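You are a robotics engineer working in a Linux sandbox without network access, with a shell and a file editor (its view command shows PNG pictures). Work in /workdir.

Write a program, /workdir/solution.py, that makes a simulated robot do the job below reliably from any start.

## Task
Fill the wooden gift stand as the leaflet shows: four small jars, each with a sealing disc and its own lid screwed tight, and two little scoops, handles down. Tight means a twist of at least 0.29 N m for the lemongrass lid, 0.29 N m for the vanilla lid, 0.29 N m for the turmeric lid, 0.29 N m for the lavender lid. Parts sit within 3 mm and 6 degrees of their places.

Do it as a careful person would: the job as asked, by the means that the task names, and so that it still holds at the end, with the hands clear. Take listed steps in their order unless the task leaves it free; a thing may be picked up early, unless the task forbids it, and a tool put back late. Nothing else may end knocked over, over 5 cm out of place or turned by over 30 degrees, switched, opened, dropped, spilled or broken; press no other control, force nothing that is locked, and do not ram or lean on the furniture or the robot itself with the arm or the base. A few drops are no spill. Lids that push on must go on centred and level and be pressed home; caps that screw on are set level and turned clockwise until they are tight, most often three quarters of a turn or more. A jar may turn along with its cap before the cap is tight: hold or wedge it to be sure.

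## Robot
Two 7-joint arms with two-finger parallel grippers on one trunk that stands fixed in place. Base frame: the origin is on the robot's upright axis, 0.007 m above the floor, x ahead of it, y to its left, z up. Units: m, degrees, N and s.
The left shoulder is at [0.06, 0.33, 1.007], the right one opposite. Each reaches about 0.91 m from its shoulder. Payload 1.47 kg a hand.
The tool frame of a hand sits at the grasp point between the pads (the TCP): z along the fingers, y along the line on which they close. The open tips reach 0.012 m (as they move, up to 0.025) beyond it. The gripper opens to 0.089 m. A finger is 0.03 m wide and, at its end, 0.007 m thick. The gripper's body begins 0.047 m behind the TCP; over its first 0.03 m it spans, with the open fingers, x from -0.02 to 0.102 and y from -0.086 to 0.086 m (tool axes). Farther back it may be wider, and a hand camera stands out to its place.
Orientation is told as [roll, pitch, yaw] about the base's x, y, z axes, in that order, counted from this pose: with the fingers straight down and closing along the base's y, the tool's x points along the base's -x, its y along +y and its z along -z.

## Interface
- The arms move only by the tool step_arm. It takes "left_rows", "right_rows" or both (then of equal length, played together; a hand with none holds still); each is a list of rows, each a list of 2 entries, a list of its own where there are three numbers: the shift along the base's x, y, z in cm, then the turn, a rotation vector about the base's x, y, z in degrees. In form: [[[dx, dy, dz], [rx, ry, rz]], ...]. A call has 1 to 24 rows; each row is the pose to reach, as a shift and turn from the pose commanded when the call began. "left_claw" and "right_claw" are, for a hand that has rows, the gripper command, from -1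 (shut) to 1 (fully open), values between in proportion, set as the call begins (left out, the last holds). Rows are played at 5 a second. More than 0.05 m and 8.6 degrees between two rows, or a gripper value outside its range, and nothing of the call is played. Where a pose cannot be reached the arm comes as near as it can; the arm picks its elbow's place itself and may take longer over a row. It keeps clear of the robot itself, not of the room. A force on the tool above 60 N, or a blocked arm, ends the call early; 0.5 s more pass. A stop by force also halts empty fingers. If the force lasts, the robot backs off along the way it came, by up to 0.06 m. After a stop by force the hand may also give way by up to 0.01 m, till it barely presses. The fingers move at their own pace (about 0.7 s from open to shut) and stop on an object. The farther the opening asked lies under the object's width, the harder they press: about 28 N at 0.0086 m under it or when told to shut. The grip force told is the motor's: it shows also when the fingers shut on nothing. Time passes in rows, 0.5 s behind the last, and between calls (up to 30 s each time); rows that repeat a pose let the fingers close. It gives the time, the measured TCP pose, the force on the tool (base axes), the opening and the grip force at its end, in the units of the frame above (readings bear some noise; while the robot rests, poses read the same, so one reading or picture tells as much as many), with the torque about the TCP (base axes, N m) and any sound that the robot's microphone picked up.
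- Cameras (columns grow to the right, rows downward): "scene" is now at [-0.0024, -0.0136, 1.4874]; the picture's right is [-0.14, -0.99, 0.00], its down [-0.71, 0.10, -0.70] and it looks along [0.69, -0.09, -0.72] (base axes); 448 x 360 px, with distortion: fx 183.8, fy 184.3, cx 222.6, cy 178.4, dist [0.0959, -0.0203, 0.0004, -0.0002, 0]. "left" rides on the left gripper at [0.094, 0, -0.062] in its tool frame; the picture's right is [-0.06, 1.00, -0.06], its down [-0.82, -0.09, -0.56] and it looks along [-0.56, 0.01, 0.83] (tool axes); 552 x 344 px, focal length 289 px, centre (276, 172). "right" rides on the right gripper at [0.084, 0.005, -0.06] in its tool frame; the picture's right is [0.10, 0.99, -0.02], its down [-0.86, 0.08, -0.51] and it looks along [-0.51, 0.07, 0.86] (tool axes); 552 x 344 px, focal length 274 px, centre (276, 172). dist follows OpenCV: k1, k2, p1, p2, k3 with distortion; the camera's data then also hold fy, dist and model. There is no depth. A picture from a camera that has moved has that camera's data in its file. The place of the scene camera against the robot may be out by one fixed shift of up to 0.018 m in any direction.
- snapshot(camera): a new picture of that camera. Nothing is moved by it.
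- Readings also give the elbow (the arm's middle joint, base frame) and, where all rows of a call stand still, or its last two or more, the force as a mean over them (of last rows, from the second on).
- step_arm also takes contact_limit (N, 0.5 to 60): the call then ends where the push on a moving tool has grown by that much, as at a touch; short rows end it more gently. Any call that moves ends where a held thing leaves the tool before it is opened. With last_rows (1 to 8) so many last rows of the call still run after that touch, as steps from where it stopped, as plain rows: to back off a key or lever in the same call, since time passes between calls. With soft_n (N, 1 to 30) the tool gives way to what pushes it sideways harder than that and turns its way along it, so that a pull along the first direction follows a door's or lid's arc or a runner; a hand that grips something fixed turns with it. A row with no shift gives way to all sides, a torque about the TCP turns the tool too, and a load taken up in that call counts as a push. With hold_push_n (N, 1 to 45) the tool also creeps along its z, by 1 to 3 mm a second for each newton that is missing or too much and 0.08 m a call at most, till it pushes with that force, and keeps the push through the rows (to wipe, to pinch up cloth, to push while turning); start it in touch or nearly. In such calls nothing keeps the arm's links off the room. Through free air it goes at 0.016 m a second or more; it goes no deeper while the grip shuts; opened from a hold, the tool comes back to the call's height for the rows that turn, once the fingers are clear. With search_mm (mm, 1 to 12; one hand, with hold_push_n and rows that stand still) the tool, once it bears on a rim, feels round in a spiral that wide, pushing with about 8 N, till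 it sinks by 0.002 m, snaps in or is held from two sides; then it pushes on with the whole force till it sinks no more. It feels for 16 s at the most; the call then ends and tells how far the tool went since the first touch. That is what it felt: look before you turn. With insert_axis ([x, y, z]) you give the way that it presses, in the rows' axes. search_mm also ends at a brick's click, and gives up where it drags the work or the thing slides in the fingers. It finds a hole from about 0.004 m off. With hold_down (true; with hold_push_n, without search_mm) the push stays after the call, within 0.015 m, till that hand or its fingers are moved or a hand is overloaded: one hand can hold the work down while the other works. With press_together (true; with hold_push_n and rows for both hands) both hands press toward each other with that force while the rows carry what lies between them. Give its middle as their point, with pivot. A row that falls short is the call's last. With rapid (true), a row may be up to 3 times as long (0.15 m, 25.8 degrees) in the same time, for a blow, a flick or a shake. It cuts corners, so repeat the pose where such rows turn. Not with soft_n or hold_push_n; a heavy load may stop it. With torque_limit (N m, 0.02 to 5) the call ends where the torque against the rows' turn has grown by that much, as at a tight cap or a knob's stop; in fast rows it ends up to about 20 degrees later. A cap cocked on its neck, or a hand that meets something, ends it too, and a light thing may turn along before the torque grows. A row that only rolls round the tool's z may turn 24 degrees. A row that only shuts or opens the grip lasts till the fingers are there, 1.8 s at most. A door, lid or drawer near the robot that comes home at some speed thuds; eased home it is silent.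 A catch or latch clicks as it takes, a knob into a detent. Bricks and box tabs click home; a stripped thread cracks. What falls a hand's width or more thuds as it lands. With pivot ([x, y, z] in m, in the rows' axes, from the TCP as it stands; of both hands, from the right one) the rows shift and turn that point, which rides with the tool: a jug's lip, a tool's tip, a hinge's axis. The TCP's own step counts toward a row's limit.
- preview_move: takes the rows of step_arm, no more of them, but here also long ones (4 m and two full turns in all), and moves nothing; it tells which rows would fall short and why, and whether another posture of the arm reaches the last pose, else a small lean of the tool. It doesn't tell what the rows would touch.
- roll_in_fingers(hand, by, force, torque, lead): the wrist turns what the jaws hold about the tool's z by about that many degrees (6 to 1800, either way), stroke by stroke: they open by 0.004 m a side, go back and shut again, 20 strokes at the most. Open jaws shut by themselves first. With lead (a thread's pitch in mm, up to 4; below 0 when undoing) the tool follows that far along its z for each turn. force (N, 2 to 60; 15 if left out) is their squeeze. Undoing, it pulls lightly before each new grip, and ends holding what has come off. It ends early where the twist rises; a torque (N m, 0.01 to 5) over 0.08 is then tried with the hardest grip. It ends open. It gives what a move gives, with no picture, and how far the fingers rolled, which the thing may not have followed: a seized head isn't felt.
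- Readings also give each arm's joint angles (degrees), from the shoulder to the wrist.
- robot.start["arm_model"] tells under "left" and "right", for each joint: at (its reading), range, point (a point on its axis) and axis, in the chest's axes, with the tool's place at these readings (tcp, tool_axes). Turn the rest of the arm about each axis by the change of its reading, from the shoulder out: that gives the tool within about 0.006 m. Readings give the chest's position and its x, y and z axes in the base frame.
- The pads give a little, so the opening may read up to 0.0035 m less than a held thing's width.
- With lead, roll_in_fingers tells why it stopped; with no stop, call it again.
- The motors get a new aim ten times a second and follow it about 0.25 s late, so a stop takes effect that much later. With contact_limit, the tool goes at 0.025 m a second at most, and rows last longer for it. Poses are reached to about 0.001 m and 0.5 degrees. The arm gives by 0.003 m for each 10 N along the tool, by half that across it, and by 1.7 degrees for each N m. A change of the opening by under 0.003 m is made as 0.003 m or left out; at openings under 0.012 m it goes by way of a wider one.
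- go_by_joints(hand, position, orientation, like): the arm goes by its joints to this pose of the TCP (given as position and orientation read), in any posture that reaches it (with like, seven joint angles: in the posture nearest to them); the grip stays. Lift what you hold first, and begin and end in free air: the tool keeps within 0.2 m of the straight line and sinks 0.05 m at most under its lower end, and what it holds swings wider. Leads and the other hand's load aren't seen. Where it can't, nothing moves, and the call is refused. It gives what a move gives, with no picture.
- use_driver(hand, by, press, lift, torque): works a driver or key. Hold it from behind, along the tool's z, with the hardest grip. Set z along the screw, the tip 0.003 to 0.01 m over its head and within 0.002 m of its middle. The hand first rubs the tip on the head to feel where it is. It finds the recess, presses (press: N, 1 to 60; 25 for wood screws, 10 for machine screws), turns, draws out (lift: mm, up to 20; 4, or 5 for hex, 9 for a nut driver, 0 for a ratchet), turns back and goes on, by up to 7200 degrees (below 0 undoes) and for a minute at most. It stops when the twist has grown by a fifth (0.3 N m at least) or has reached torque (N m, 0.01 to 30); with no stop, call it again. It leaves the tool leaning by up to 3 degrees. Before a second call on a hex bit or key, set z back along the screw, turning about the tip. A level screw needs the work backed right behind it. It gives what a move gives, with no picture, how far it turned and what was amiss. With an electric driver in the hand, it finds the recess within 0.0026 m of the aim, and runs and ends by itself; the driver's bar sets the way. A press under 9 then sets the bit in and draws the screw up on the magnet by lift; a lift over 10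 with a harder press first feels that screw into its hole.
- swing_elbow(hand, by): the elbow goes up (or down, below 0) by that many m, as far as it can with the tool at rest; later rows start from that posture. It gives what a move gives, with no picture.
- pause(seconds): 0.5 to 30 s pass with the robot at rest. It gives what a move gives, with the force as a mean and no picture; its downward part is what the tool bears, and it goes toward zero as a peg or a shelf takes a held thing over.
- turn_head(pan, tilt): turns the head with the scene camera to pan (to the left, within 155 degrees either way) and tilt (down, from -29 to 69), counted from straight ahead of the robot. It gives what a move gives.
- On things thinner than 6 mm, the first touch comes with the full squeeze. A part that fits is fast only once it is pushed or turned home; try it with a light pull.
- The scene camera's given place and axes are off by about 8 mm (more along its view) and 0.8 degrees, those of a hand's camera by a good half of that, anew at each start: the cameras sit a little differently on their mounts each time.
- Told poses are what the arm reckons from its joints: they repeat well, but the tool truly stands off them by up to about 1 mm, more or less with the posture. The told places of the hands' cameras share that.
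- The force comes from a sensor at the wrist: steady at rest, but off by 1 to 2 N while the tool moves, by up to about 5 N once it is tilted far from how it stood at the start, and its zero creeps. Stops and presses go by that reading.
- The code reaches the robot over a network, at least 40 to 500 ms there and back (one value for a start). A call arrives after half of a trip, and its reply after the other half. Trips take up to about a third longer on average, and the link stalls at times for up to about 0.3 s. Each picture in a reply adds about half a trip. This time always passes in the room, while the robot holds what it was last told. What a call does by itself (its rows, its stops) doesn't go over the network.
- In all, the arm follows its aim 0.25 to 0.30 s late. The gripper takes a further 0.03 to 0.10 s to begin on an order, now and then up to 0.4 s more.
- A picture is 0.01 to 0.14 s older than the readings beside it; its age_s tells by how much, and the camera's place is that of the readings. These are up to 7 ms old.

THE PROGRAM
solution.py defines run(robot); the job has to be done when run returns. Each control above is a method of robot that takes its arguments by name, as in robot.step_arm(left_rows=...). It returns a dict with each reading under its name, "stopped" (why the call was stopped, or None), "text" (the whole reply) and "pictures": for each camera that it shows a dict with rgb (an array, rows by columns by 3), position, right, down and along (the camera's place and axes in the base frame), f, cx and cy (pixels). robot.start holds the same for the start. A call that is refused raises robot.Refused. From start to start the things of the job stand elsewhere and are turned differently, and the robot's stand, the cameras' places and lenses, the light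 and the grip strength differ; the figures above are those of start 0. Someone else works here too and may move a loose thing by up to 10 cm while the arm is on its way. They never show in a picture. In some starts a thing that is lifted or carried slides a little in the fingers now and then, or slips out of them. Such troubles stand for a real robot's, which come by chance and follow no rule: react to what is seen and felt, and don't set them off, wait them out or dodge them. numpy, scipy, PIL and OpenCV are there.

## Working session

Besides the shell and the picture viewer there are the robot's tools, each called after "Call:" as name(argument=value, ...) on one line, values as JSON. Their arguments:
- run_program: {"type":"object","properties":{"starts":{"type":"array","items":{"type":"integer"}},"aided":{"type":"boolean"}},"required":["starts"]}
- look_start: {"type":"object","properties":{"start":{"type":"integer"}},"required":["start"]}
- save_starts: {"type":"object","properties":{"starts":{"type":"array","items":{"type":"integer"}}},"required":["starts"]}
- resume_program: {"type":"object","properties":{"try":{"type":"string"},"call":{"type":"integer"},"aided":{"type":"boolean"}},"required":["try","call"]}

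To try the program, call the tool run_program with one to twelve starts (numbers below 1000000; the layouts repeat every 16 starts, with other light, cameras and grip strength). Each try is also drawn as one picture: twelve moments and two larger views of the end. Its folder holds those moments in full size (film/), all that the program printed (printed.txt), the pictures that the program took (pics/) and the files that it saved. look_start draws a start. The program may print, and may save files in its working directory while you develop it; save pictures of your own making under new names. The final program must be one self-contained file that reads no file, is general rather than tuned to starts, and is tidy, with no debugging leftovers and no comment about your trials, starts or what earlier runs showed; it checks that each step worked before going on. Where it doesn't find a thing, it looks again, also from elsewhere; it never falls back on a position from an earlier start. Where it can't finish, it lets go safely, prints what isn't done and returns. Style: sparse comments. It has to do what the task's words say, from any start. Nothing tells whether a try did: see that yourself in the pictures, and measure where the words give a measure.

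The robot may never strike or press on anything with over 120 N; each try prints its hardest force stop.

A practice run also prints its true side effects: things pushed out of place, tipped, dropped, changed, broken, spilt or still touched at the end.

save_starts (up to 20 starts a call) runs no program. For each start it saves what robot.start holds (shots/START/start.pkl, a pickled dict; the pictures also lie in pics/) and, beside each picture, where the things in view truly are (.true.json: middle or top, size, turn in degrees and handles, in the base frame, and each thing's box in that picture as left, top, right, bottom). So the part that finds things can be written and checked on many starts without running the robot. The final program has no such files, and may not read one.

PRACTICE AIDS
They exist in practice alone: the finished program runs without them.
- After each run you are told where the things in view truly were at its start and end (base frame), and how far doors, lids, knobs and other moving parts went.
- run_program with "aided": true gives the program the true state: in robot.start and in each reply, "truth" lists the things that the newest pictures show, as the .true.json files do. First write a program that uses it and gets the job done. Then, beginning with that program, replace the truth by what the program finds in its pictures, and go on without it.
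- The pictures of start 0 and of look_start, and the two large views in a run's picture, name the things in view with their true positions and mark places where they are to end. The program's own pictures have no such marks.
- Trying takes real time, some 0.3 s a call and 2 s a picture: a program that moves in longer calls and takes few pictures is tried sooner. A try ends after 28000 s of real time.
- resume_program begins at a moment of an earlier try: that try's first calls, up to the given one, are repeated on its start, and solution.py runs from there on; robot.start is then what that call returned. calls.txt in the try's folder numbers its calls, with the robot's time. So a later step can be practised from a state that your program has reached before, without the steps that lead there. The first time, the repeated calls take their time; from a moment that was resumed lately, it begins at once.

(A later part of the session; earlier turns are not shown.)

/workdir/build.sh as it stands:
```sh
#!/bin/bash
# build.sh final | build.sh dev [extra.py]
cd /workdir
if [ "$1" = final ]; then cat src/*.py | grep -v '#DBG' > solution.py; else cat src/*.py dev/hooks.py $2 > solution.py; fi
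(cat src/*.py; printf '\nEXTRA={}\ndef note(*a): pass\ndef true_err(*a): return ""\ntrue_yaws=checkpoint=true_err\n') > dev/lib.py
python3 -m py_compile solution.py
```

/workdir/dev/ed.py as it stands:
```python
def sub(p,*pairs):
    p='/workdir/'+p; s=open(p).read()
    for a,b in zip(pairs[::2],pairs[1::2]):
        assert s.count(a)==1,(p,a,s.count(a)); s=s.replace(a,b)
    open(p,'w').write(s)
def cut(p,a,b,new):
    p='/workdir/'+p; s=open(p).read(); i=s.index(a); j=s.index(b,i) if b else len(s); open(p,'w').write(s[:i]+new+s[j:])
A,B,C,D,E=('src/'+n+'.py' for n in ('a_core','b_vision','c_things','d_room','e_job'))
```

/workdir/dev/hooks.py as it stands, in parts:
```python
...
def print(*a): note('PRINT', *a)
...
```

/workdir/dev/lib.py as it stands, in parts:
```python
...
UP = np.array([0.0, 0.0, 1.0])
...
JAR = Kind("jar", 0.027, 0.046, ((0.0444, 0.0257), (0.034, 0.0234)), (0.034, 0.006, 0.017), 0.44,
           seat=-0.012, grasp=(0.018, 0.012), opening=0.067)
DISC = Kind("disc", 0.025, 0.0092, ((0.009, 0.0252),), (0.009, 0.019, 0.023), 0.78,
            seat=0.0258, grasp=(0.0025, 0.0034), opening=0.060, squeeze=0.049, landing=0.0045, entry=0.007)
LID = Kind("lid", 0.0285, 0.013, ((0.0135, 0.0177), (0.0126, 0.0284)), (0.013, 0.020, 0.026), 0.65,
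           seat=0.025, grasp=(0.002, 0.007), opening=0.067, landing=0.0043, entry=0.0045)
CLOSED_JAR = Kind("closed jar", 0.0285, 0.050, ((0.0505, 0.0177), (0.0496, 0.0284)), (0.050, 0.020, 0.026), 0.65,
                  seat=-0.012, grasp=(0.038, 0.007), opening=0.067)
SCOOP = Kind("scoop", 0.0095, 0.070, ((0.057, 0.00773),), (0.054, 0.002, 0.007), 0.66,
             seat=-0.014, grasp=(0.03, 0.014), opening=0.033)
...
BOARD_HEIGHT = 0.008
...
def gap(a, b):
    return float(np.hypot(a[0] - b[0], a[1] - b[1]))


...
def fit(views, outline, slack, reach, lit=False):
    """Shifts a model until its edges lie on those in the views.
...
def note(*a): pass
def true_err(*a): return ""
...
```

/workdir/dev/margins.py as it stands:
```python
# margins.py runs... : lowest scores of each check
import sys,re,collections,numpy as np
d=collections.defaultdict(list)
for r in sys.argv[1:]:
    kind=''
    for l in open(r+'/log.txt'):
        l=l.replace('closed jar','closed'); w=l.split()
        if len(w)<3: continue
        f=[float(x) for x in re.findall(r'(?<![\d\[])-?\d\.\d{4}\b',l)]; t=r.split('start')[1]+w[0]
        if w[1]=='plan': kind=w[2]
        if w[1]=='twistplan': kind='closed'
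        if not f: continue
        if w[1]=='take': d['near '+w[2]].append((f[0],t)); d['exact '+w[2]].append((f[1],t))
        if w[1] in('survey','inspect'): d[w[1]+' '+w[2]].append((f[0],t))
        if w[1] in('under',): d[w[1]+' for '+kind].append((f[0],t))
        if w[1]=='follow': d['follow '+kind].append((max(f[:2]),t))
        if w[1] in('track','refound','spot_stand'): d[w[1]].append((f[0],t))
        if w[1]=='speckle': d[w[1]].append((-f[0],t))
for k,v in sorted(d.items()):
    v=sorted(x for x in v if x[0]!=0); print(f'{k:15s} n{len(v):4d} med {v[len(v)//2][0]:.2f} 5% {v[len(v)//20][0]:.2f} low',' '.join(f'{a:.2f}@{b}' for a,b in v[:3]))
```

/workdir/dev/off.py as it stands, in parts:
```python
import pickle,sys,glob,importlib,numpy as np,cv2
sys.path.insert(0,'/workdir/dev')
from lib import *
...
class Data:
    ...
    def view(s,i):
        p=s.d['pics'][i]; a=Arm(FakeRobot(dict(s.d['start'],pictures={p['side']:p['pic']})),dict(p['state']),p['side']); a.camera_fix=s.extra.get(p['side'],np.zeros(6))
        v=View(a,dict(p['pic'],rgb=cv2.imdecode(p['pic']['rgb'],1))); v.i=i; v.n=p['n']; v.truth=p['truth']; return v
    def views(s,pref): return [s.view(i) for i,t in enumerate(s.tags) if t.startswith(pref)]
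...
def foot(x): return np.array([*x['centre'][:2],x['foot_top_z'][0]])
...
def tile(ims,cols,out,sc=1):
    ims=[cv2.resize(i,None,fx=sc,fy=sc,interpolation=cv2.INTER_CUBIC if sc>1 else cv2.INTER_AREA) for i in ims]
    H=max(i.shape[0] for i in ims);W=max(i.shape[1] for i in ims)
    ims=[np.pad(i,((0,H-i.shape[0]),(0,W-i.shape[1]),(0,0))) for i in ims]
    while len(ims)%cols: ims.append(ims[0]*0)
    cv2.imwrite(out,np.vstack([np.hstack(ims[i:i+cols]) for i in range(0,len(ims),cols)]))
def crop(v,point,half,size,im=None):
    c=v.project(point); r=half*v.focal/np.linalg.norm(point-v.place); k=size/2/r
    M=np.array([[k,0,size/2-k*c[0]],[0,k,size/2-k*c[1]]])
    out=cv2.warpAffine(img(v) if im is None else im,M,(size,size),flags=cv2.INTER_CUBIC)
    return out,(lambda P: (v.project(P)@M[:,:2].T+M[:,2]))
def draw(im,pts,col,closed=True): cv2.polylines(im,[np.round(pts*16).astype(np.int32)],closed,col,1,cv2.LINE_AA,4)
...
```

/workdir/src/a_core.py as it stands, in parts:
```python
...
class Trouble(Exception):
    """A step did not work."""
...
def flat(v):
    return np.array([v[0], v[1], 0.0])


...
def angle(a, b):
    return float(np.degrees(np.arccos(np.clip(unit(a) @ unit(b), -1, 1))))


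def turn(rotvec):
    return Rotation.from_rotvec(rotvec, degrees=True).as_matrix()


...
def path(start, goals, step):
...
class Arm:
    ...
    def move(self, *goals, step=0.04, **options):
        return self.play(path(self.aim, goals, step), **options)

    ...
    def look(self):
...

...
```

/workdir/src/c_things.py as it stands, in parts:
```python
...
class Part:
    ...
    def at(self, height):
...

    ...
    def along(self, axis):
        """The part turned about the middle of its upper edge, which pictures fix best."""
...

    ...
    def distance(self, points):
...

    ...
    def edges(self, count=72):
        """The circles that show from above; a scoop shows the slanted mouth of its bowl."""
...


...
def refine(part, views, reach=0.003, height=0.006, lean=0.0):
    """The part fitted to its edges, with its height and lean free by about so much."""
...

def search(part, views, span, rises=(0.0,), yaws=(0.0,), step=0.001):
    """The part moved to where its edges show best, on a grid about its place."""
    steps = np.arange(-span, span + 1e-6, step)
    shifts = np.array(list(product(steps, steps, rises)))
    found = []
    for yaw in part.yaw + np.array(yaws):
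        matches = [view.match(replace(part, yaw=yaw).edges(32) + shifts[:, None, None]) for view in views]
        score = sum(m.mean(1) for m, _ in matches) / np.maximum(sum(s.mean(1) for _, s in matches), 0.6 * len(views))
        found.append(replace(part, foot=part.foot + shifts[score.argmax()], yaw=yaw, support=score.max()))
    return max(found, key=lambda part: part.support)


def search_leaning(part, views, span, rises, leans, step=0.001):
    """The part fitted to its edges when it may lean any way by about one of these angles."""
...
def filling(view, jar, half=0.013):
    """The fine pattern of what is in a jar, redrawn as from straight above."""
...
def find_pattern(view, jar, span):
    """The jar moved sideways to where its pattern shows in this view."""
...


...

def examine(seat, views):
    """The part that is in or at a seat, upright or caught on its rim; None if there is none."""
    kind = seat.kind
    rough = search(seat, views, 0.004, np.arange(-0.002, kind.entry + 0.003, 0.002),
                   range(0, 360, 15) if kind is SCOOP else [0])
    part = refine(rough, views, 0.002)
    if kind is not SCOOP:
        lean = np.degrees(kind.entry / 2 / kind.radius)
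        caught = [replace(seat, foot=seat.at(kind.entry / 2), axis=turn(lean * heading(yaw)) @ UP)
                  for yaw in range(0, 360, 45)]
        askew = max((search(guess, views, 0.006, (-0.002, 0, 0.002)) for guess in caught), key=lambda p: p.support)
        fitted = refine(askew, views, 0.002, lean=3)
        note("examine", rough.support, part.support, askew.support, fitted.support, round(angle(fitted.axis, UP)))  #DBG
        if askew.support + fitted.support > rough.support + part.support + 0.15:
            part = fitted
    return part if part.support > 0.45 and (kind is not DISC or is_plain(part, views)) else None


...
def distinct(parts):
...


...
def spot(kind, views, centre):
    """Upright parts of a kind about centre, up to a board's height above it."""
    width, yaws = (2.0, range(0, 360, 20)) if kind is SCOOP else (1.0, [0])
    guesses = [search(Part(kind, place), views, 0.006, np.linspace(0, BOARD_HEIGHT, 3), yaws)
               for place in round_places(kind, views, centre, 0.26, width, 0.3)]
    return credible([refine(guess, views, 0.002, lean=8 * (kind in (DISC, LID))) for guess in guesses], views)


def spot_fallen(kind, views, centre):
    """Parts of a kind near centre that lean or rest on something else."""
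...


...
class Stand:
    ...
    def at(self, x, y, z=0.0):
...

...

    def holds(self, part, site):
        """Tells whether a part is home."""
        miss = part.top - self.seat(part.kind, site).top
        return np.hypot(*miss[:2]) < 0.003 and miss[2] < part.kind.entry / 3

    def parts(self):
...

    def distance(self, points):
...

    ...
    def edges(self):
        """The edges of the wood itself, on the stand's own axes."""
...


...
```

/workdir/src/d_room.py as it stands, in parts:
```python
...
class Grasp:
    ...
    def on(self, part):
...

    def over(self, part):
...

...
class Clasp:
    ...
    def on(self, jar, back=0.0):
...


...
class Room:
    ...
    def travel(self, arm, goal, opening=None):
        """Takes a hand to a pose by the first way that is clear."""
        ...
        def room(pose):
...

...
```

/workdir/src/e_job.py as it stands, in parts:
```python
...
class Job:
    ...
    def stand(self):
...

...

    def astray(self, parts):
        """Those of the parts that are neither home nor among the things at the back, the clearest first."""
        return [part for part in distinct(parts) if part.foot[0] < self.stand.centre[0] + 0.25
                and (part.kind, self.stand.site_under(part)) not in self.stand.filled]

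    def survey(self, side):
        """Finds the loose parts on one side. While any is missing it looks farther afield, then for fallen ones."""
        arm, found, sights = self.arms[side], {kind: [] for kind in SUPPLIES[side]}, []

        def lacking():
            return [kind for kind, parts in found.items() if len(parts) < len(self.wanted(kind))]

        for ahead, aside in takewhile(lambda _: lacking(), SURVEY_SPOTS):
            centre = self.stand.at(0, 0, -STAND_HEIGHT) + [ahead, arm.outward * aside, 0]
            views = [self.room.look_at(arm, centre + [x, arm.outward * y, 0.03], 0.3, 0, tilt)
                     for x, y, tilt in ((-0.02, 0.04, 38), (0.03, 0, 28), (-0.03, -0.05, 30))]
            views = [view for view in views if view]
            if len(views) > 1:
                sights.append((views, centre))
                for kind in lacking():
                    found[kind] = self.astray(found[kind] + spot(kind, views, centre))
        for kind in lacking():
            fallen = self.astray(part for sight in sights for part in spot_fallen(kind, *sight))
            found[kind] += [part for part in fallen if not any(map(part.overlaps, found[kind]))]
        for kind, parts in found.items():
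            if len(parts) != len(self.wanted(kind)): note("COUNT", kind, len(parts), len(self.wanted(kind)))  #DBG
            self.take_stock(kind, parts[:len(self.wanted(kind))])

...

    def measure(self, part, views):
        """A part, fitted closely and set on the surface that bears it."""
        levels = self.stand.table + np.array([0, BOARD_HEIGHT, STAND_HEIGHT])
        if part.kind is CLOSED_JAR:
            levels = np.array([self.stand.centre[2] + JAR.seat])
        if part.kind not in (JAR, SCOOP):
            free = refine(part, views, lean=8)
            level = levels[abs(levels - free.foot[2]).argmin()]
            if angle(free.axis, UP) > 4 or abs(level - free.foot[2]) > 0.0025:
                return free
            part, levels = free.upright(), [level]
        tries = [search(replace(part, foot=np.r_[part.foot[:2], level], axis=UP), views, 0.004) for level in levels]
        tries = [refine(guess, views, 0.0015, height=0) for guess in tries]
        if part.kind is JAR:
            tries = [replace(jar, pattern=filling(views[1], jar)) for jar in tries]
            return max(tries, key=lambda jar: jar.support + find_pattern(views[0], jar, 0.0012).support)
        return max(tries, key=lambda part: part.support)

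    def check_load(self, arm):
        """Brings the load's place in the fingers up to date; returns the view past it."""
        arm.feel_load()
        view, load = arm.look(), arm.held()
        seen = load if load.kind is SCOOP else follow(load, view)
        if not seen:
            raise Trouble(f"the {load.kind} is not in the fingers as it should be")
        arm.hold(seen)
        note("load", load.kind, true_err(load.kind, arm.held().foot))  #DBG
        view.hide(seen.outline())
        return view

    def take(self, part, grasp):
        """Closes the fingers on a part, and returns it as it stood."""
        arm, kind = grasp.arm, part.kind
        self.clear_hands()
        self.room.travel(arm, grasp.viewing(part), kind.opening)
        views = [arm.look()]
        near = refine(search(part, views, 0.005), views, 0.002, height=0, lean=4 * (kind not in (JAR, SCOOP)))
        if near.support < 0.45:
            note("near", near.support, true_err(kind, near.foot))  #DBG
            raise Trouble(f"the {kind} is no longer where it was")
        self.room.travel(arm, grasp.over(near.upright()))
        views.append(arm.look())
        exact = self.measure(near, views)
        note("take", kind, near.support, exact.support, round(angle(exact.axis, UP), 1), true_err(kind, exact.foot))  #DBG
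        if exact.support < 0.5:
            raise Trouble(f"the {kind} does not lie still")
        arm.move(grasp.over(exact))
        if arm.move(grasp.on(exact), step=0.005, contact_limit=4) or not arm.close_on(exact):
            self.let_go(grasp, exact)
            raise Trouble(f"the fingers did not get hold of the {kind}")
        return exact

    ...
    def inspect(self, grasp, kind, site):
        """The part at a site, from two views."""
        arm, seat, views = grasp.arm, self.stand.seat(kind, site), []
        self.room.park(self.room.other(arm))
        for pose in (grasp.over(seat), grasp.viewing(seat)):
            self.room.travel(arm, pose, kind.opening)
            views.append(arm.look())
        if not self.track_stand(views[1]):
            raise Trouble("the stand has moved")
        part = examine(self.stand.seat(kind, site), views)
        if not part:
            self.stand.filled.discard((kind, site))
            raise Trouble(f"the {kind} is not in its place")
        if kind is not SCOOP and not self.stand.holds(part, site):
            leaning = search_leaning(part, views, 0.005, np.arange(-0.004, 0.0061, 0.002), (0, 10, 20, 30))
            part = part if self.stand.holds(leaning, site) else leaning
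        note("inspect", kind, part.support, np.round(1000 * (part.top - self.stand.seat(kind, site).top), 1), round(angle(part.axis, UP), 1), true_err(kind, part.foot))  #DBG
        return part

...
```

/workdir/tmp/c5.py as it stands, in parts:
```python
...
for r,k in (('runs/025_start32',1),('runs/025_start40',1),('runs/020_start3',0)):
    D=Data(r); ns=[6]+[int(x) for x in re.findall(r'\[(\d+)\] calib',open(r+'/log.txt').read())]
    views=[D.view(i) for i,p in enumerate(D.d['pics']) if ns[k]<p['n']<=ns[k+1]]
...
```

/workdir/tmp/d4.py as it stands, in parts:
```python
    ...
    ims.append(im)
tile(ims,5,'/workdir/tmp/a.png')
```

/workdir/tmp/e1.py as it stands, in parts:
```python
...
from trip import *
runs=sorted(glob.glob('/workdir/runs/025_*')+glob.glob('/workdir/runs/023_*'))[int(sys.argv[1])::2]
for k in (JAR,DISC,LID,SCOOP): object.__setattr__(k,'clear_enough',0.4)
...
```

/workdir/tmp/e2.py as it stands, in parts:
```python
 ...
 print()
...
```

```bash
cd /workdir && cat > tmp/e3.py <<'E'
from e2 import *
thr=dict(jar=.44,disc=.72,lid=.65,scoop=.64)
for r in sorted(R,key=lambda r:(r['how'],r['kind'])):
    if r['cls']!='true' and r['support']>thr[r['kind']]+.05*(r['how']=='fallen') and r['rel'][0]<.25 and (r['kind']!='disc' or r['speck']<.15):
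        print(r['run'][:3],r['run'][-2:],r['n'],r['how'],r['kind'],f"s{r['support']:.2f} l{r['lean']:.0f} nv{r['nv']} off{r['off']:.2f}",r['rel'],r['name'][-16:],r['tilt'],round(1000*r['d']),r['tint'])
print()
for k in thr:
    # best score of each true part in run 023
    best={}
    for r in R:
        if r['kind']==k and r['cls']=='true' and r['how']=='spot' and r['off']<.2 and r['rel'][2]<.012 and r['tilt']<3: best.setdefault(r['nv'],[]).append(r['support'])
    print(k,{n:(len(v),np.round(np.percentile(v,[0,5,50]),2)) for n,v in best.items()})
E
cd tmp && python3 e3.py
```

```text
025 32 294 fallen disc s0.80 l22 nv2 off0.12 [-0.02 -0.41  0.03] sealing disc 0 21 [-0.06 -0.01  0.35]
025 37 250 fallen disc s0.80 l3 nv3 off0.08 [ 0.   -0.    0.02] lavender lid 180 4 [ 0.34 -0.28 -0.92]
025 37 256 fallen disc s0.81 l26 nv3 off0.05 [ 0.   -0.    0.03] lavender lid 180 10 [ 0.24 -0.27 -0.75]
025 37 256 fallen disc s0.80 l29 nv3 off0.05 [ 0.   -0.    0.04] lavender lid 180 17 [ 0.23 -0.26 -0.77]
025 34 302 fallen jar s0.56 l0 nv3 off0.22 [0.04 0.05 0.01] l lemongrass jar 0 20 [ 0.04  0.39 -0.3 ]
025 34 308 fallen jar s0.61 l0 nv3 off0.27 [ 0.03 -0.04  0.01] mall vanilla jar 0 14 [0.11 0.26 0.07]
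025 34 308 fallen jar s0.55 l0 nv3 off0.19 [0.03 0.05 0.02] l lemongrass jar 0 22 [ 0.04  0.4  -0.29]
025 34 338 fallen jar s0.56 l12 nv3 off0.04 [-0.03 -0.08 -0.  ] lavender lid 0 6 [ 0.1  -0.03  0.01]
025 36 162 fallen jar s0.55 l0 nv3 off0.26 [ 0.04 -0.03  0.02] mall vanilla jar 0 17 [ 0.07  0.27 -0.25]
025 36 168 fallen jar s0.51 l24 nv3 off0.16 [0.21 0.1  0.04] tare key 0 13 [-0.04 -0.18 -1.42]
025 36 168 fallen jar s0.50 l40 nv3 off0.09 [0.18 0.18 0.03] tare key 0 90 [-0.12 -0.01 -0.26]
025 36 174 fallen jar s0.49 l39 nv3 off0.16 [0.16 0.22 0.05] jar board 0 184 [-0.07  0.05 -0.13]
025 40 149 fallen jar s0.52 l30 nv3 off0.14 [0.04 0.16 0.02] l lemongrass jar 62 14 [ 0.06  0.19 -0.52]
025 37 292 fallen jar s0.56 l0 nv2 off0.23 [-0.04  0.05  0.02] all turmeric jar 0 14 [ 0.39  0.56 -0.17]
025 39 302 fallen jar s0.54 l25 nv2 off0.21 [0.05 0.04 0.03] lemongrass lid 7 9 [ 0.06 -0.02  0.11]
025 39 308 fallen jar s0.52 l3 nv3 off0.14 [0.2  0.12 0.02] tare key 0 58 [ 0.35  0.07 -0.49]
025 39 332 fallen jar s0.62 l15 nv3 off0.04 [-0.02 -0.08  0.01] lavender lid 39 13 [ 0.14 -0.29 -0.33]
025 41 337 fallen jar s0.56 l6 nv3 off0.14 [ 0.06 -0.18 -0.  ] vanilla lid 22 10 [0.04 0.19 0.1 ]
025 47 302 fallen jar s0.54 l0 nv3 off0.24 [ 0.04 -0.03  0.01] mall vanilla jar 0 12 [0.09 0.23 0.08]
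025 47 320 fallen jar s0.60 l22 nv2 off0.12 [-0.09  0.01  0.  ] turmeric lid 0 8 [ 0.07 -0.01  0.13]
025 47 326 fallen jar s0.53 l14 nv2 off0.10 [-0.08  0.01 -0.  ] turmeric lid 0 10 [0.11 0.02 0.13]
025 43 242 fallen lid s0.72 l25 nv2 off0.11 [ 0.03 -0.29  0.02] turmeric lid 0 12 [ 0.52  0.61 -0.04]
023 16 49 spot disc s0.76 l5 nv3 off0.24 [-0.05 -0.03  0.01] gift stand 0 62 [ 0.3   0.11 -0.58]
023 19 49 spot disc s0.79 l4 nv3 off0.23 [-0.04 -0.04  0.01] gift stand 0 61 [ 0.24  0.03 -0.47]
023 21 48 spot disc s0.82 l5 nv3 off0.23 [-0.05 -0.04  0.01] gift stand 0 64 [ 0.37  0.1  -0.68]
023 27 47 spot disc s0.80 l5 nv3 off0.24 [-0.05 -0.03  0.01] gift stand 0 61 [ 0.34  0.02 -0.77]
025 32 48 spot disc s0.80 l5 nv3 off0.24 [-0.05 -0.03  0.01] gift stand 0 61 [ 0.28  0.15 -0.65]
025 32 276 spot disc s0.72 l5 nv1 off0.33 [ 0.22 -0.52 -0.01] turmeric lid 0 209 [-0.01  0.01 -0.47]
025 34 49 spot disc s0.72 l7 nv2 off0.24 [-0.04 -0.03  0.01] gift stand 0 56 [ 0.31  0.06 -0.75]
025 34 249 spot disc s0.73 l1 nv3 off0.22 [ 0.02 -0.15  0.01] vanilla lid 160 7 [ 0.1   0.54 -0.12]
025 43 49 spot disc s0.73 l7 nv2 off0.24 [-0.05 -0.03  0.  ] gift stand 0 62 [ 0.37  0.07 -0.74]
023 18 48 spot disc s0.80 l5 nv3 off0.24 [-0.05 -0.04  0.01] gift stand 0 61 [ 0.39  0.08 -0.71]
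023 26 47 spot disc s0.80 l5 nv3 off0.24 [-0.05 -0.04  0.01] gift stand 0 63 [ 0.35  0.16 -0.7 ]
023 30 48 spot disc s0.79 l6 nv3 off0.24 [-0.05 -0.04  0.01] gift stand 0 60 [ 0.33 -0.09 -0.66]
025 41 50 spot disc s0.78 l6 nv3 off0.23 [-0.04 -0.04  0.01] gift stand 0 63 [ 0.3   0.11 -0.69]
023 19 62 spot jar s0.59 l0 nv1 off0.24 [ 0.11  0.33 -0.  ] all turmeric jar 0 14 [ 0.49  0.98 -0.08]
025 32 61 spot jar s0.59 l0 nv3 off0.14 [ 0.04  0.23 -0.  ] mall vanilla jar 0 14 [ 0.18  0.39 -0.25]
025 32 126 spot jar s0.60 l0 nv3 off0.23 [-0.04  0.05 -0.  ] all turmeric jar 0 13 [ 0.29  0.51 -0.19]
025 34 332 spot jar s0.47 l0 nv3 off0.17 [-0.02 -0.09 -0.  ] lavender lid 0 7 [ 0.09 -0.05  0.06]
025 34 338 spot jar s0.53 l0 nv3 off0.05 [-0.02 -0.09 -0.  ] lavender lid 0 6 [ 0.1  -0.03  0.01]
025 36 174 spot jar s0.47 l0 nv3 off0.24 [0.18 0.13 0.01] l lemongrass jar 0 166 [-0.09  0.04 -0.03]
025 38 334 spot jar s0.44 l0 nv3 off0.18 [-0.  -0.1 -0. ] lemongrass lid 180 7 [-0.34  0.09 -0.47]
025 40 155 spot jar s0.50 l0 nv1 off0.19 [-0.09  0.27  0.  ] mall vanilla jar 0 18 [ 0.19  0.28 -0.21]
025 39 314 spot jar s0.44 l0 nv3 off0.24 [ 0.21  0.15 -0.  ] tle wooden scoop 85 189 [ 0.02  0.02 -0.45]
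025 39 332 spot jar s0.50 l0 nv3 off0.05 [-0.03 -0.09  0.01] lavender lid 39 15 [ 0.05 -0.21 -0.17]
025 41 337 spot jar s0.53 l0 nv3 off0.14 [ 0.06 -0.17  0.  ] vanilla lid 22 10 [0.05 0.34 0.1 ]
025 47 320 spot jar s0.56 l0 nv2 off0.11 [-0.08 -0.   -0.  ] turmeric lid 0 7 [ 0.07 -0.01  0.13]
025 47 326 spot jar s0.51 l0 nv2 off0.09 [-0.08 -0.01 -0.  ] turmeric lid 0 8 [0.1  0.01 0.11]
023 21 48 spot lid s0.72 l3 nv3 off0.23 [-0.04 -0.04  0.  ] gift stand 0 61 [ 0.35  0.31 -0.69]
023 21 48 spot lid s0.66 l3 nv3 off0.23 [ 0.04 -0.04  0.  ] gift stand 0 57 [ 0.18  0.58 -0.37]
023 21 137 spot lid s0.68 l2 nv3 off0.23 [ 0.04 -0.04  0.  ] gift stand 0 57 [ 0.17  0.58 -0.5 ]
023 27 47 spot lid s0.66 l2 nv3 off0.23 [ 0.04 -0.05  0.  ] gift stand 0 61 [ 0.18  0.65 -0.53]
023 29 49 spot lid s0.67 l3 nv3 off0.23 [-0.04 -0.04  0.  ] gift stand 0 60 [ 0.28  0.31 -0.79]
025 32 48 spot lid s0.68 l3 nv3 off0.24 [-0.05 -0.03  0.  ] gift stand 0 59 [ 0.27  0.32 -0.67]
025 32 48 spot lid s0.67 l2 nv3 off0.22 [ 0.03 -0.05  0.  ] gift stand 0 59 [ 0.19  0.51 -0.42]
025 32 97 spot lid s0.68 l2 nv3 off0.22 [ 0.03 -0.05  0.  ] gift stand 0 59 [ 0.2   0.53 -0.43]
025 32 97 spot lid s0.67 l3 nv3 off0.24 [-0.05 -0.03  0.  ] gift stand 0 58 [ 0.29  0.3  -0.74]
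025 32 119 spot lid s0.67 l2 nv3 off0.22 [ 0.03 -0.05  0.  ] gift stand 0 59 [ 0.21  0.51 -0.45]
025 36 49 spot lid s0.66 l2 nv3 off0.23 [ 0.04 -0.04  0.  ] gift stand 0 59 [ 0.18  0.58 -0.41]
025 36 49 spot lid s0.65 l3 nv3 off0.23 [-0.04 -0.04  0.  ] gift stand 0 60 [ 0.27  0.27 -0.68]
025 38 48 spot lid s0.68 l2 nv3 off0.24 [ 0.05 -0.03  0.01] gift stand 0 61 [ 0.18  0.58 -0.38]
025 38 48 spot lid s0.66 l3 nv3 off0.23 [-0.04 -0.05  0.  ] gift stand 0 58 [ 0.27  0.23 -0.71]
023 18 48 spot lid s0.71 l3 nv3 off0.24 [-0.05 -0.03  0.  ] gift stand 0 58 [ 0.38  0.25 -0.72]
023 18 48 spot lid s0.65 l2 nv3 off0.23 [ 0.04 -0.05  0.  ] gift stand 0 59 [ 0.18  0.59 -0.43]
023 23 49 spot lid s0.70 l3 nv3 off0.23 [-0.04 -0.04  0.  ] gift stand 0 61 [ 0.3   0.27 -0.66]
023 23 49 spot lid s0.67 l2 nv3 off0.24 [ 0.04 -0.04  0.  ] gift stand 0 58 [ 0.18  0.48 -0.4 ]
025 37 49 spot lid s0.66 l2 nv3 off0.23 [-0.04 -0.04  0.  ] gift stand 0 59 [ 0.26  0.33 -0.83]
025 37 256 spot lid s0.66 l4 nv3 off0.05 [ 0.   -0.    0.01] gift stand 0 7 [ 0.22 -0.26 -0.8 ]
025 47 48 spot lid s0.69 l3 nv3 off0.23 [-0.04 -0.04  0.  ] gift stand 0 59 [ 0.32  0.27 -0.78]
025 32 61 spot scoop s0.79 l0 nv1 off0.19 [ 0.1   0.16 -0.01] tle wooden scoop 0 12 [ 0.28  0.65 -0.8 ]

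jar {np.int64(3): (170, array([0.53, 0.63, 0.76])), np.int64(2): (26, array([0.55, 0.6 , 0.69])), np.int64(1): (2, array([0.61, 0.61, 0.64]))}
disc {np.int64(3): (169, array([0.95, 0.96, 0.98])), np.int64(2): (29, array([0.89, 0.91, 0.93])), np.int64(1): (12, array([0.76, 0.76, 0.86])), np.int64(0): (1, array([0.67, 0.67, 0.67]))}
lid {np.int64(3): (186, array([0.58, 0.88, 0.96])), np.int64(1): (4, array([0.83, 0.83, 0.86])), np.int64(2): (17, array([0.87, 0.87, 0.91]))}
scoop {np.int64(3): (83, array([0.62, 0.67, 0.94])), np.int64(2): (37, array([0.7 , 0.79, 0.92])), np.int64(1): (1, array([0.94, 0.94, 0.94]))}
```

```bash
cd /workdir && python3 - <<'E'
import sys; sys.path.insert(0,'dev')
from ed import *
cut(E,"    def astray(self","    def survey",'''    def astray(self, kind, parts):
        """Those of the parts that are neither home nor something else, the clearest first."""
        others = [part for part in self.room.loose if part.kind is not kind]
        others += [part for part in self.stand.parts() if part.kind is kind]
        return distinct(part for part in parts if not any(map(part.overlaps, others))
                        and self.stand.distance(part.middle) > 0 and part.foot[0] < self.stand.centre[0] + 0.25)

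''')
sub(E,"self.astray(found[kind] + spot","self.astray(kind, found[kind] + spot",
"self.astray(part for sight in sights for part in spot_fallen(kind, *sight))","self.astray(kind, [part for sight in sights for part in spot_fallen(kind, *sight)])")
cut(E,"    def measure(self","    def check_load","")
cut(E,"        views = [arm.look()]\n        near =","        arm.move(grasp.over(exact))",'''        view = arm.look()
        near = glimpse(part, view)
        if near.support < 0.4:
            note("near", near.support, true_err(kind, near.foot))  #DBG
            raise Trouble(f"the {kind} is no longer where it was")
        self.room.travel(arm, grasp.over(near))
        exact = measure(near, [view, arm.look()], self.stand.levels(near))
        note("take", kind, near.support, exact.support, round(angle(exact.axis, UP), 1), true_err(kind, exact.foot))  #DBG
        if exact.support < (0.33 if kind is JAR else 0.45):
            raise Trouble(f"the {kind} does not lie still")
''')
sub(C,"def examine(seat",'''def glimpse(part, view):
    """Where one close view shows a part whose place is roughly known."""
    guess = search(part, [view], 0.011, (0.0,) if part.kind is SCOOP else np.linspace(-0.008, 0.008, 5))
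    return refine(guess, [view], 0.002, height=0)


def measure(part, views, levels):
    """A part fitted closely to two views: upright on one of the levels, unless it is clearly otherwise."""
    def rated(fit):
        if fit.kind is not JAR:
            return fit
        jar = replace(fit, pattern=filling(views[1], fit))
        return replace(jar, support=(jar.support + find_pattern(views[0], jar, 0.0012).support) / 2)

    guesses = [replace(part, foot=np.r_[part.upright().foot[:2], level], axis=UP) for level in levels]
    fits = [rated(refine(search(guess, views, 0.006), views, 0.0015, height=0)) for guess in guesses]
    upright = max(fits, key=lambda fit: fit.support)
    if part.kind is SCOOP:
        return upright
    free = rated(search_leaning(part, views, 0.006, np.linspace(-0.01, 0.01, 11), range(0, 41, 10), 0.002))
    odd = free.lean > 4 or abs(levels - free.foot[2]).min() > 0.0025
    note("free", free.support - upright.support, round(free.lean, 1), round(1000 * abs(levels - free.foot[2]).min(), 1))  #DBG
    return free if odd and free.support > upright.support + 0.1 else upright


def examine(seat''',
'''    def holds(self, part, site):''','''    def levels(self, part):
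        """The heights of the surfaces that a part may be standing on."""
        if self.distance(flat(part.foot) + self.table * UP) > 0:
            return self.table + np.array([0, BOARD_HEIGHT])
        return self.centre[2] + np.array([0, part.kind.seat])

    def holds(self, part, site):''')
E
./build.sh dev; cat > tmp/t1.py <<'E'
# all takes of the runs, begun from a poor guess
import sys,time,re; sys.path.insert(0,'/workdir/dev')
from off import *
runs=sorted(sum((glob.glob('/workdir/runs/'+p) for p in sys.argv[2:]),[]))[int(sys.argv[1])::2]
rng=np.random.default_rng(1); out=[]; K={'jar':JAR,'disc':DISC,'lid':LID,'scoop':SCOOP,'closed':CLOSED_JAR}; last=[0]
lib.note=lambda *a: last.__setitem__(0,a[1:])
for r in runs:
    D=Data(r)
    for l in open(r+'/log.txt'):
        w=l.split()
        if w[1:2]!=['take']: continue
        n=int(w[0][1:-1]); i=max(k for k,p in enumerate(D.d['pics']) if p['n']<=n); vs=[D.view(i-1),D.view(i)]; kind=K[w[2]]
        T=[x for x in vs[1].truth+vs[0].truth if x['name'].endswith(kind.name.split()[-1]) and not x['name'].startswith(('glass','shea','flour'))]
        x=min(T,key=lambda x:gap(x['centre'],vs[1].tool[0])); s=[y for y in vs[0].truth if y['name']=='gift stand']
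        st=replace(D.stand,centre=np.r_[s[0]['centre'][:2],D.stand.centre[2]]) if s else D.stand
        p=Part(kind,foot(x))
        if kind is SCOOP: p=refine(search(p,vs,.002,yaws=range(0,360,15)),vs,.002,height=0); p=replace(p,yaw=p.yaw+rng.normal(0,5))
        big=1 if kind in(JAR,SCOOP) else .4
        p=replace(p,foot=p.foot+big*(rng.uniform(-.01,.01)*np.array([-.7,0,1])+flat(rng.normal(0,.0015,3))))
        if kind in (DISC,LID): p=p.along(turn(flat(rng.normal(0,2,3)))@UP)
        t=time.time(); near=glimpse(p,vs[0]); last[0]=(0,0,0); e=measure(near,vs,st.levels(near))
        out.append((r[-11:],n,kind.name,near.support,e.support,1000*gap(near.foot,foot(x)),1000*(near.foot-foot(x))[2],1000*gap(e.foot,foot(x)),1000*(e.foot-foot(x))[2],e.lean,*last[0],time.time()-t))
pickle.dump(out,open(f'/workdir/tmp/t1_{sys.argv[1]}.pkl','wb'))
E
cat > tmp/t2.py <<'E'
import numpy as np,pickle
R=sum((pickle.load(open(f'/workdir/tmp/t1_{k}.pkl','rb')) for k in (0,1)),[])
np.set_printoptions(precision=2,suppress=True,linewidth=200)
for k in sorted({r[2] for r in R}):
    a=np.array([r[3:] for r in R if r[2]==k]); print(k,len(a))
    for n,c in zip('near exact nxy nz exy ez lean dsup flean fdz t'.split(),np.percentile(a,[0,50,100],axis=0).T): print(' ',n,c,end='')
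    print()
for r in R:
    if r[7]>1.8 or abs(r[8])>2.5 or r[9]>0: print(*r[:3],np.array(r[3:]))
E
for k in 0 1; do OMP_NUM_THREADS=1 python3 tmp/t1.py $k '023_*' '025_*' & done; wait; python3 tmp/t2.py
```

```text
closed jar 45
  near [0.4  0.92 1.  ]  exact [0.7  0.93 1.  ]  nxy [0.13 0.75 1.9 ]  nz [-6.46 -1.14  2.25]  exy [0.08 0.55 1.35]  ez [-0.96 -0.03  0.65]  lean [0. 0. 0.]  dsup [-0.01  0.01  0.1 ]  flean [0.3 0.7 4.1]  fdz [0.  0.3 1. ]  t [0.84 0.94 1.14]
disc 74
  near [0.49 1.   1.  ]  exact [0.64 0.97 1.  ]  nxy [0.07 0.7  1.73]  nz [-4.2  -0.27  2.42]  exy [0.17 0.64 1.74]  ez [-1.01 -0.08  0.98]  lean [0. 0. 0.]  dsup [-0.12  0.    0.32]  flean [0.  0.5 2.7]  fdz [0.  0.5 1.7]  t [0.49 0.54 0.64]
jar 93
  near [0.51 0.8  1.  ]  exact [0.27 0.75 0.85]  nxy [0.03 0.77 2.06]  nz [-5.95 -0.32  3.7 ]  exy [0.13 0.66 2.5 ]  ez [-1.33 -0.11  0.65]  lean [0. 0. 0.]  dsup [-0.06  0.02  0.1 ]  flean [ 0.1  1.7 10.4]  fdz [0.  0.9 3.3]  t [0.89 1.02 1.17]
lid 67
  near [0.48 0.93 1.  ]  exact [0.59 0.92 0.99]  nxy [0.09 0.77 1.97]  nz [-5.09 -0.59  6.88]  exy [0.16 0.7  2.63]  ez [-1.01 -0.37  8.61]  lean [ 0.    0.   13.05]  dsup [-0.02  0.03  0.47]  flean [ 0.   0.6 13.1]  fdz [0.  0.5 2.7]  t [0.85 0.95 1.13]
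scoop 43
  near [0.68 0.88 1.  ]  exact [0.58 0.74 1.  ]  nxy [0.09 0.81 2.91]  nz [-8.75 -1.35  9.75]  exy [0.04 0.74 1.83]  ez [-9.23 -0.11  0.65]  lean [0. 0. 0.]  dsup [0. 0. 0.]  flean [0. 0. 0.]  fdz [0. 0. 0.]  t [0.1  0.13 0.19]
023_start16 559 scoop [ 0.82  0.6   0.49 -6.07  0.42 -8.84  0.    0.    0.    0.    0.12]
023_start29 257 lid [ 0.62  0.94  0.92  6.88  1.83  8.61 13.05  0.43 13.1   1.6   0.92]
025_start32 154 jar [ 0.58  0.71  0.38  2.73  2.5  -1.23  0.   -0.03  6.2   0.1   1.14]
025_start32 330 scoop [ 0.85  0.74  1.   -1.35  1.26 -9.23  0.    0.    0.    0.    0.16]
025_start34 149 lid [ 0.91  0.89  1.97 -1.24  1.87 -0.86  0.    0.    0.    0.8   0.99]
025_start36 127 scoop [ 0.83  0.64  0.09  6.03  0.71 -7.8   0.    0.    0.    0.    0.13]
025_start38 274 scoop [ 0.83  0.58  0.61  6.12  0.4  -8.75  0.    0.    0.    0.    0.12]
025_start38 287 scoop [ 0.72  0.58  1.85  3.46  1.12 -8.75  0.    0.    0.    0.    0.14]
025_start40 113 scoop [ 0.86  0.66  1.99 -4.95  1.83 -1.33  0.    0.    0.    0.    0.12]
025_start43 272 scoop [ 0.88  0.69  0.68 -6.1   0.54 -8.38  0.    0.    0.    0.    0.12]
023_start26 260 lid [0.48 0.94 0.9  1.71 2.07 4.96 9.17 0.44 9.2  2.7  0.98]
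023_start28 630 scoop [ 1.    0.6   1.26  5.84  0.68 -8.01  0.    0.    0.    0.    0.16]
025_start41 212 lid [ 0.54  0.95  1.42  3.19  2.63  6.8  10.22  0.47 10.2   2.4   0.99]
```

```bash
cd /workdir && python3 dev/margins.py runs/023_* runs/025_* | grep -E "scoop"; grep -h "take scoop" runs/023_start{16,28}/log.txt runs/025_start{32,36,38,43}/log.txt; cat > tmp/t3.py <<'E'
import sys; sys.path.insert(0,'/workdir/dev')
from off import *
ims=[]
for r,n in (('023_start16',559),('025_start32',330),('025_start36',127),('025_start38',274),('023_start28',630)):
    D=Data('/workdir/runs/'+r); i=max(k for k,p in enumerate(D.d['pics']) if p['n']<=n); vs=[D.view(i-1),D.view(i)]
    x=min((x for x in vs[1].truth if x['name'].endswith('scoop')),key=lambda x:gap(x['centre'],vs[1].tool[0]))
    p=refine(search(Part(SCOOP,foot(x)),vs,.002,yaws=range(0,360,15)),vs,.002,height=0)
    print(r,round(p.support,2),round(p.yaw),np.round(1000*(foot(x)[2]-D.stand.table),1),end=' | ')
    for lv in D.stand.levels(p):
        for span in (.002,.006):
            g=search(replace(p,foot=np.r_[p.foot[:2],lv]),vs,span); q=refine(g,vs,.0015,height=0); print(f'{g.support:.2f}/{q.support:.2f}',np.round(1000*(q.foot-foot(x)),1),end=' ')
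    print()
    for v in vs:
        im,pr=crop(v,p.at(.057),.025,200); draw(im,pr(p.edges()[:,0]),(0,0,255)); draw(im,pr(q.edges()[:,0]),(255,0,0)); ims.append(im)
tile(ims[::2]+ims[1::2],5,'/workdir/tmp/a.png')
E
python3 tmp/t3.py
```

```text
exact scoop     n  43 med 0.94 5% 0.67 low 0.65@40[126] 0.67@30[616] 0.67@36[140]
inspect scoop   n  24 med 0.94 5% 0.81 low 0.77@19[631] 0.81@30[611] 0.82@23[649]
near scoop      n  43 med 0.96 5% 0.85 low 0.83@16[559] 0.85@20[617] 0.85@32[330]
survey scoop    n  84 med 0.93 5% 0.78 low 0.75@32[104] 0.75@32[126] 0.76@34[56]
[536] take scoop 0.8750 0.9375 0.0000 ERR [ 0.1  0.2 -0.8] t0 litt
[559] take scoop 0.8333 0.8611 0.0000 ERR [-0.2  0.1 -0.8] t0 litt
[630] take scoop 0.8750 0.9306 0.0000 ERR [-0.  -0.6 -0. ] t0 litt
[659] take scoop 0.9861 0.9375 0.0000 ERR [-0.5 -0.1 -0. ] t0 litt
[317] take scoop 0.9306 0.7639 0.0000 ERR [-0.1 -1.2 -1.2] t0 litt
[330] take scoop 0.8472 0.7361 0.0000 ERR [-1.2 -0.5 -9.2] t0 litt
[127] take scoop 0.8472 0.9583 0.0000 ERR [-0.3  0.4  0.2] t0 litt
[140] take scoop 0.8750 0.6736 0.0000 ERR [0.2 0.3 0.2] t0 litt
[274] take scoop 0.9583 0.8750 0.0000 ERR [ 0.6 -0.4 -0.7] t0 litt
[287] take scoop 0.9028 0.8958 0.0000 ERR [ 0.7  0.2 -0.7] t0 litt
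[272] take scoop 0.8611 0.9306 0.0000 ERR [-0.3  0.3 -0.4] t0 litt
023_start16 0.92 22 8.8 | 0.73/0.57 [-0.1 -0.2 -8.8] 0.73/0.57 [-0.1 -0.2 -8.8] 0.93/0.87 [-0.2  0.1 -0.8] 0.93/0.87 [-0.2  0.1 -0.8] 
025_start32 0.58 3 9.2 | 0.83/0.72 [-1.2 -0.4 -9.2] 0.83/0.72 [-1.2 -0.4 -9.2] 0.78/0.59 [-0.7 -0.6 -1.2] 0.78/0.59 [-0.7 -0.6 -1.2] 
025_start36 0.96 -4 7.8 | 0.72/0.67 [-1.   3.3 -7.8] 0.72/0.67 [-1.   3.3 -7.8] 0.91/0.96 [-0.3  0.4  0.2] 0.91/0.96 [-0.3  0.4  0.2] 
025_start38 0.85 276 8.7 | 0.71/0.51 [-0.1  1.1 -8.7] 0.71/0.51 [-0.1  1.1 -8.7] 0.87/0.92 [ 0.6 -0.4 -0.7] 0.87/0.92 [ 0.6 -0.4 -0.7] 
023_start28 0.93 161 8.0 | 0.74/0.52 [ 0.5 -0.9 -8. ] 0.74/0.52 [ 0.5 -0.9 -8. ] 0.89/0.93 [-0.  -0.6 -0. ] 0.89/0.93 [-0.  -0.6 -0. ] 
```

View /workdir/tmp/a.png

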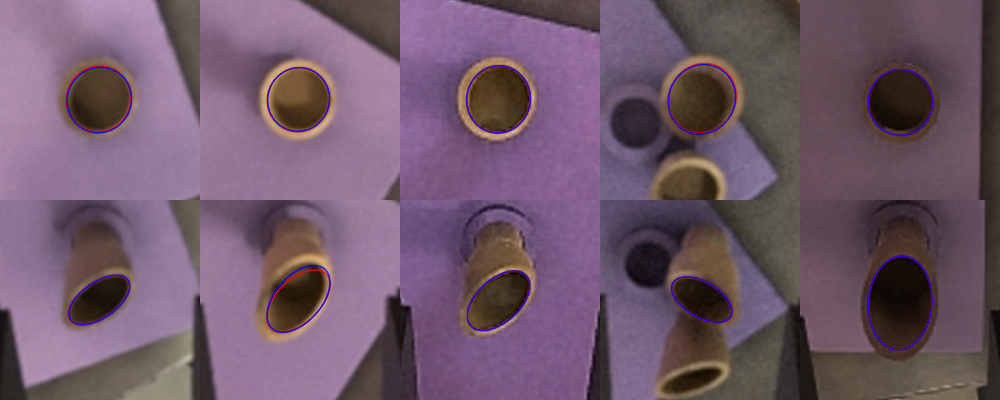

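```bash
cd /workdir && python3 - <<'E'
import sys; sys.path.insert(0,'dev')
from ed import *
sub(C,"rises=(0.0,), yaws=(0.0,), step","rises=(0.0,), step",
"    for yaw in part.yaw + np.array(yaws):","    for yaw in part.yaw + np.arange(0, 360, 15 if part.kind is SCOOP else 360):",
""", 0.002),
                   range(0, 360, 15) if kind is SCOOP else [0])""",", 0.002))",
"""    width, yaws = (2.0, range(0, 360, 20)) if kind is SCOOP else (1.0, [0])
""","",
"np.linspace(0, BOARD_HEIGHT, 3), yaws)","np.linspace(0, BOARD_HEIGHT, 3))",
"0.26, width, 0.3)","0.26, 2.0 if kind is SCOOP else 1.0, 0.3)")
E
./build.sh dev; sed -i 's/,yaws=range(0,360,15)//' tmp/t1.py; sed -i 's/or r\[9\]>0:/or r[9]>0 or r[4]<.6 or r[3]<.5:/' tmp/t2.py; for k in 0 1; do OMP_NUM_THREADS=1 python3 tmp/t1.py $k '023_*' '025_*' & done; wait; python3 tmp/t2.py | tail -n +9; grep -h calib runs/025_start32/log.txt runs/025_start3{3,4}/log.txt
```

```text
scoop 43
  near [0.68 0.88 1.  ]  exact [0.67 0.94 1.  ]  nxy [0.08 0.81 2.91]  nz [-8.75 -1.35  9.75]  exy [0.01 0.71 2.28]  ez [-9.23 -0.05  0.65]  lean [0. 0. 0.]  dsup [0. 0. 0.]  flean [0. 0. 0.]  fdz [0. 0. 0.]  t [0.2  0.25 0.29]
023_start21 128 jar [ 0.71  0.27  0.68  0.88  0.62 -0.03  0.    0.04  4.5   1.    1.  ]
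023_start21 461 closed jar [ 0.4   0.92  1.81 -6.46  1.2  -0.03  0.   -0.    1.2   0.2   1.  ]
023_start29 257 lid [ 0.62  0.94  0.92  6.88  1.83  8.61 13.05  0.43 13.1   1.6   0.97]
025_start32 154 jar [ 0.58  0.71  0.38  2.73  2.5  -1.23  0.   -0.03  6.2   0.1   1.04]
025_start32 330 scoop [ 0.85  0.72  1.   -1.35  1.3  -9.23  0.    0.    0.    0.    0.27]
025_start34 149 lid [ 0.91  0.89  1.97 -1.24  1.87 -0.86  0.    0.    0.    0.8   0.9 ]
025_start40 113 scoop [ 0.86  0.99  1.99 -4.95  2.28 -1.33  0.    0.    0.    0.    0.24]
023_start18 256 lid [ 0.49  0.95  1.72 -3.91  0.83 -0.41  0.    0.04  0.7   0.6   1.01]
023_start18 439 closed jar [ 0.47  0.96  1.71 -4.62  0.87 -0.41  0.    0.01  0.5   0.2   1.05]
023_start23 432 closed jar [ 0.47  0.93  0.61 -5.29  0.37 -0.05  0.    0.    1.1   0.3   0.99]
023_start26 260 lid [0.48 0.94 0.9  1.71 2.07 4.96 9.17 0.44 9.2  2.7  0.97]
023_start28 199 disc [ 0.49  0.89  1.02 -4.2   0.52 -1.01  0.    0.11  0.7   0.6   0.59]
025_start39 150 lid [ 0.92  0.59  1.51 -1.8   1.66 -0.11  0.    0.35  0.6   1.4   0.92]
025_start41 212 lid [ 0.54  0.95  1.42  3.19  2.63  6.8  10.22  0.47 10.2   2.4   0.98]
[20] calib 70 [-0.0049  0.0042 -0.0001 -0.1469 -0.1589 -0.2703 -0.0085  0.0036 -0.0073  0.8921] 0.1057
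[36] calib 68 [-0.002  -0.0042 -0.0039 -0.2431  0.5175  0.5773 -0.0002 -0.0014 -0.0009 -1.1912] 0.2340
[21] calib 67 [-0.0053  0.0047  0.0124 -0.2515  0.1637 -0.5543 -0.0071  0.002  -0.006  -0.4292] 0.1277
[36] calib 70 [ 0.0007  0.0017  0.0086 -0.51   -0.1535 -0.198  -0.0001 -0.0003  0.0003  0.0835] 0.0811
[21] calib 70 [ 0.0029 -0.     -0.0055  0.026   0.0695 -0.0187  0.0014 -0.007  -0.0048 -1.0926] 0.1210
[37] calib 70 [-0.0003  0.0026 -0.0005 -0.3766 -0.4177  0.1352 -0.0001 -0.0004 -0.0001 -0.022 ] 0.0847
```

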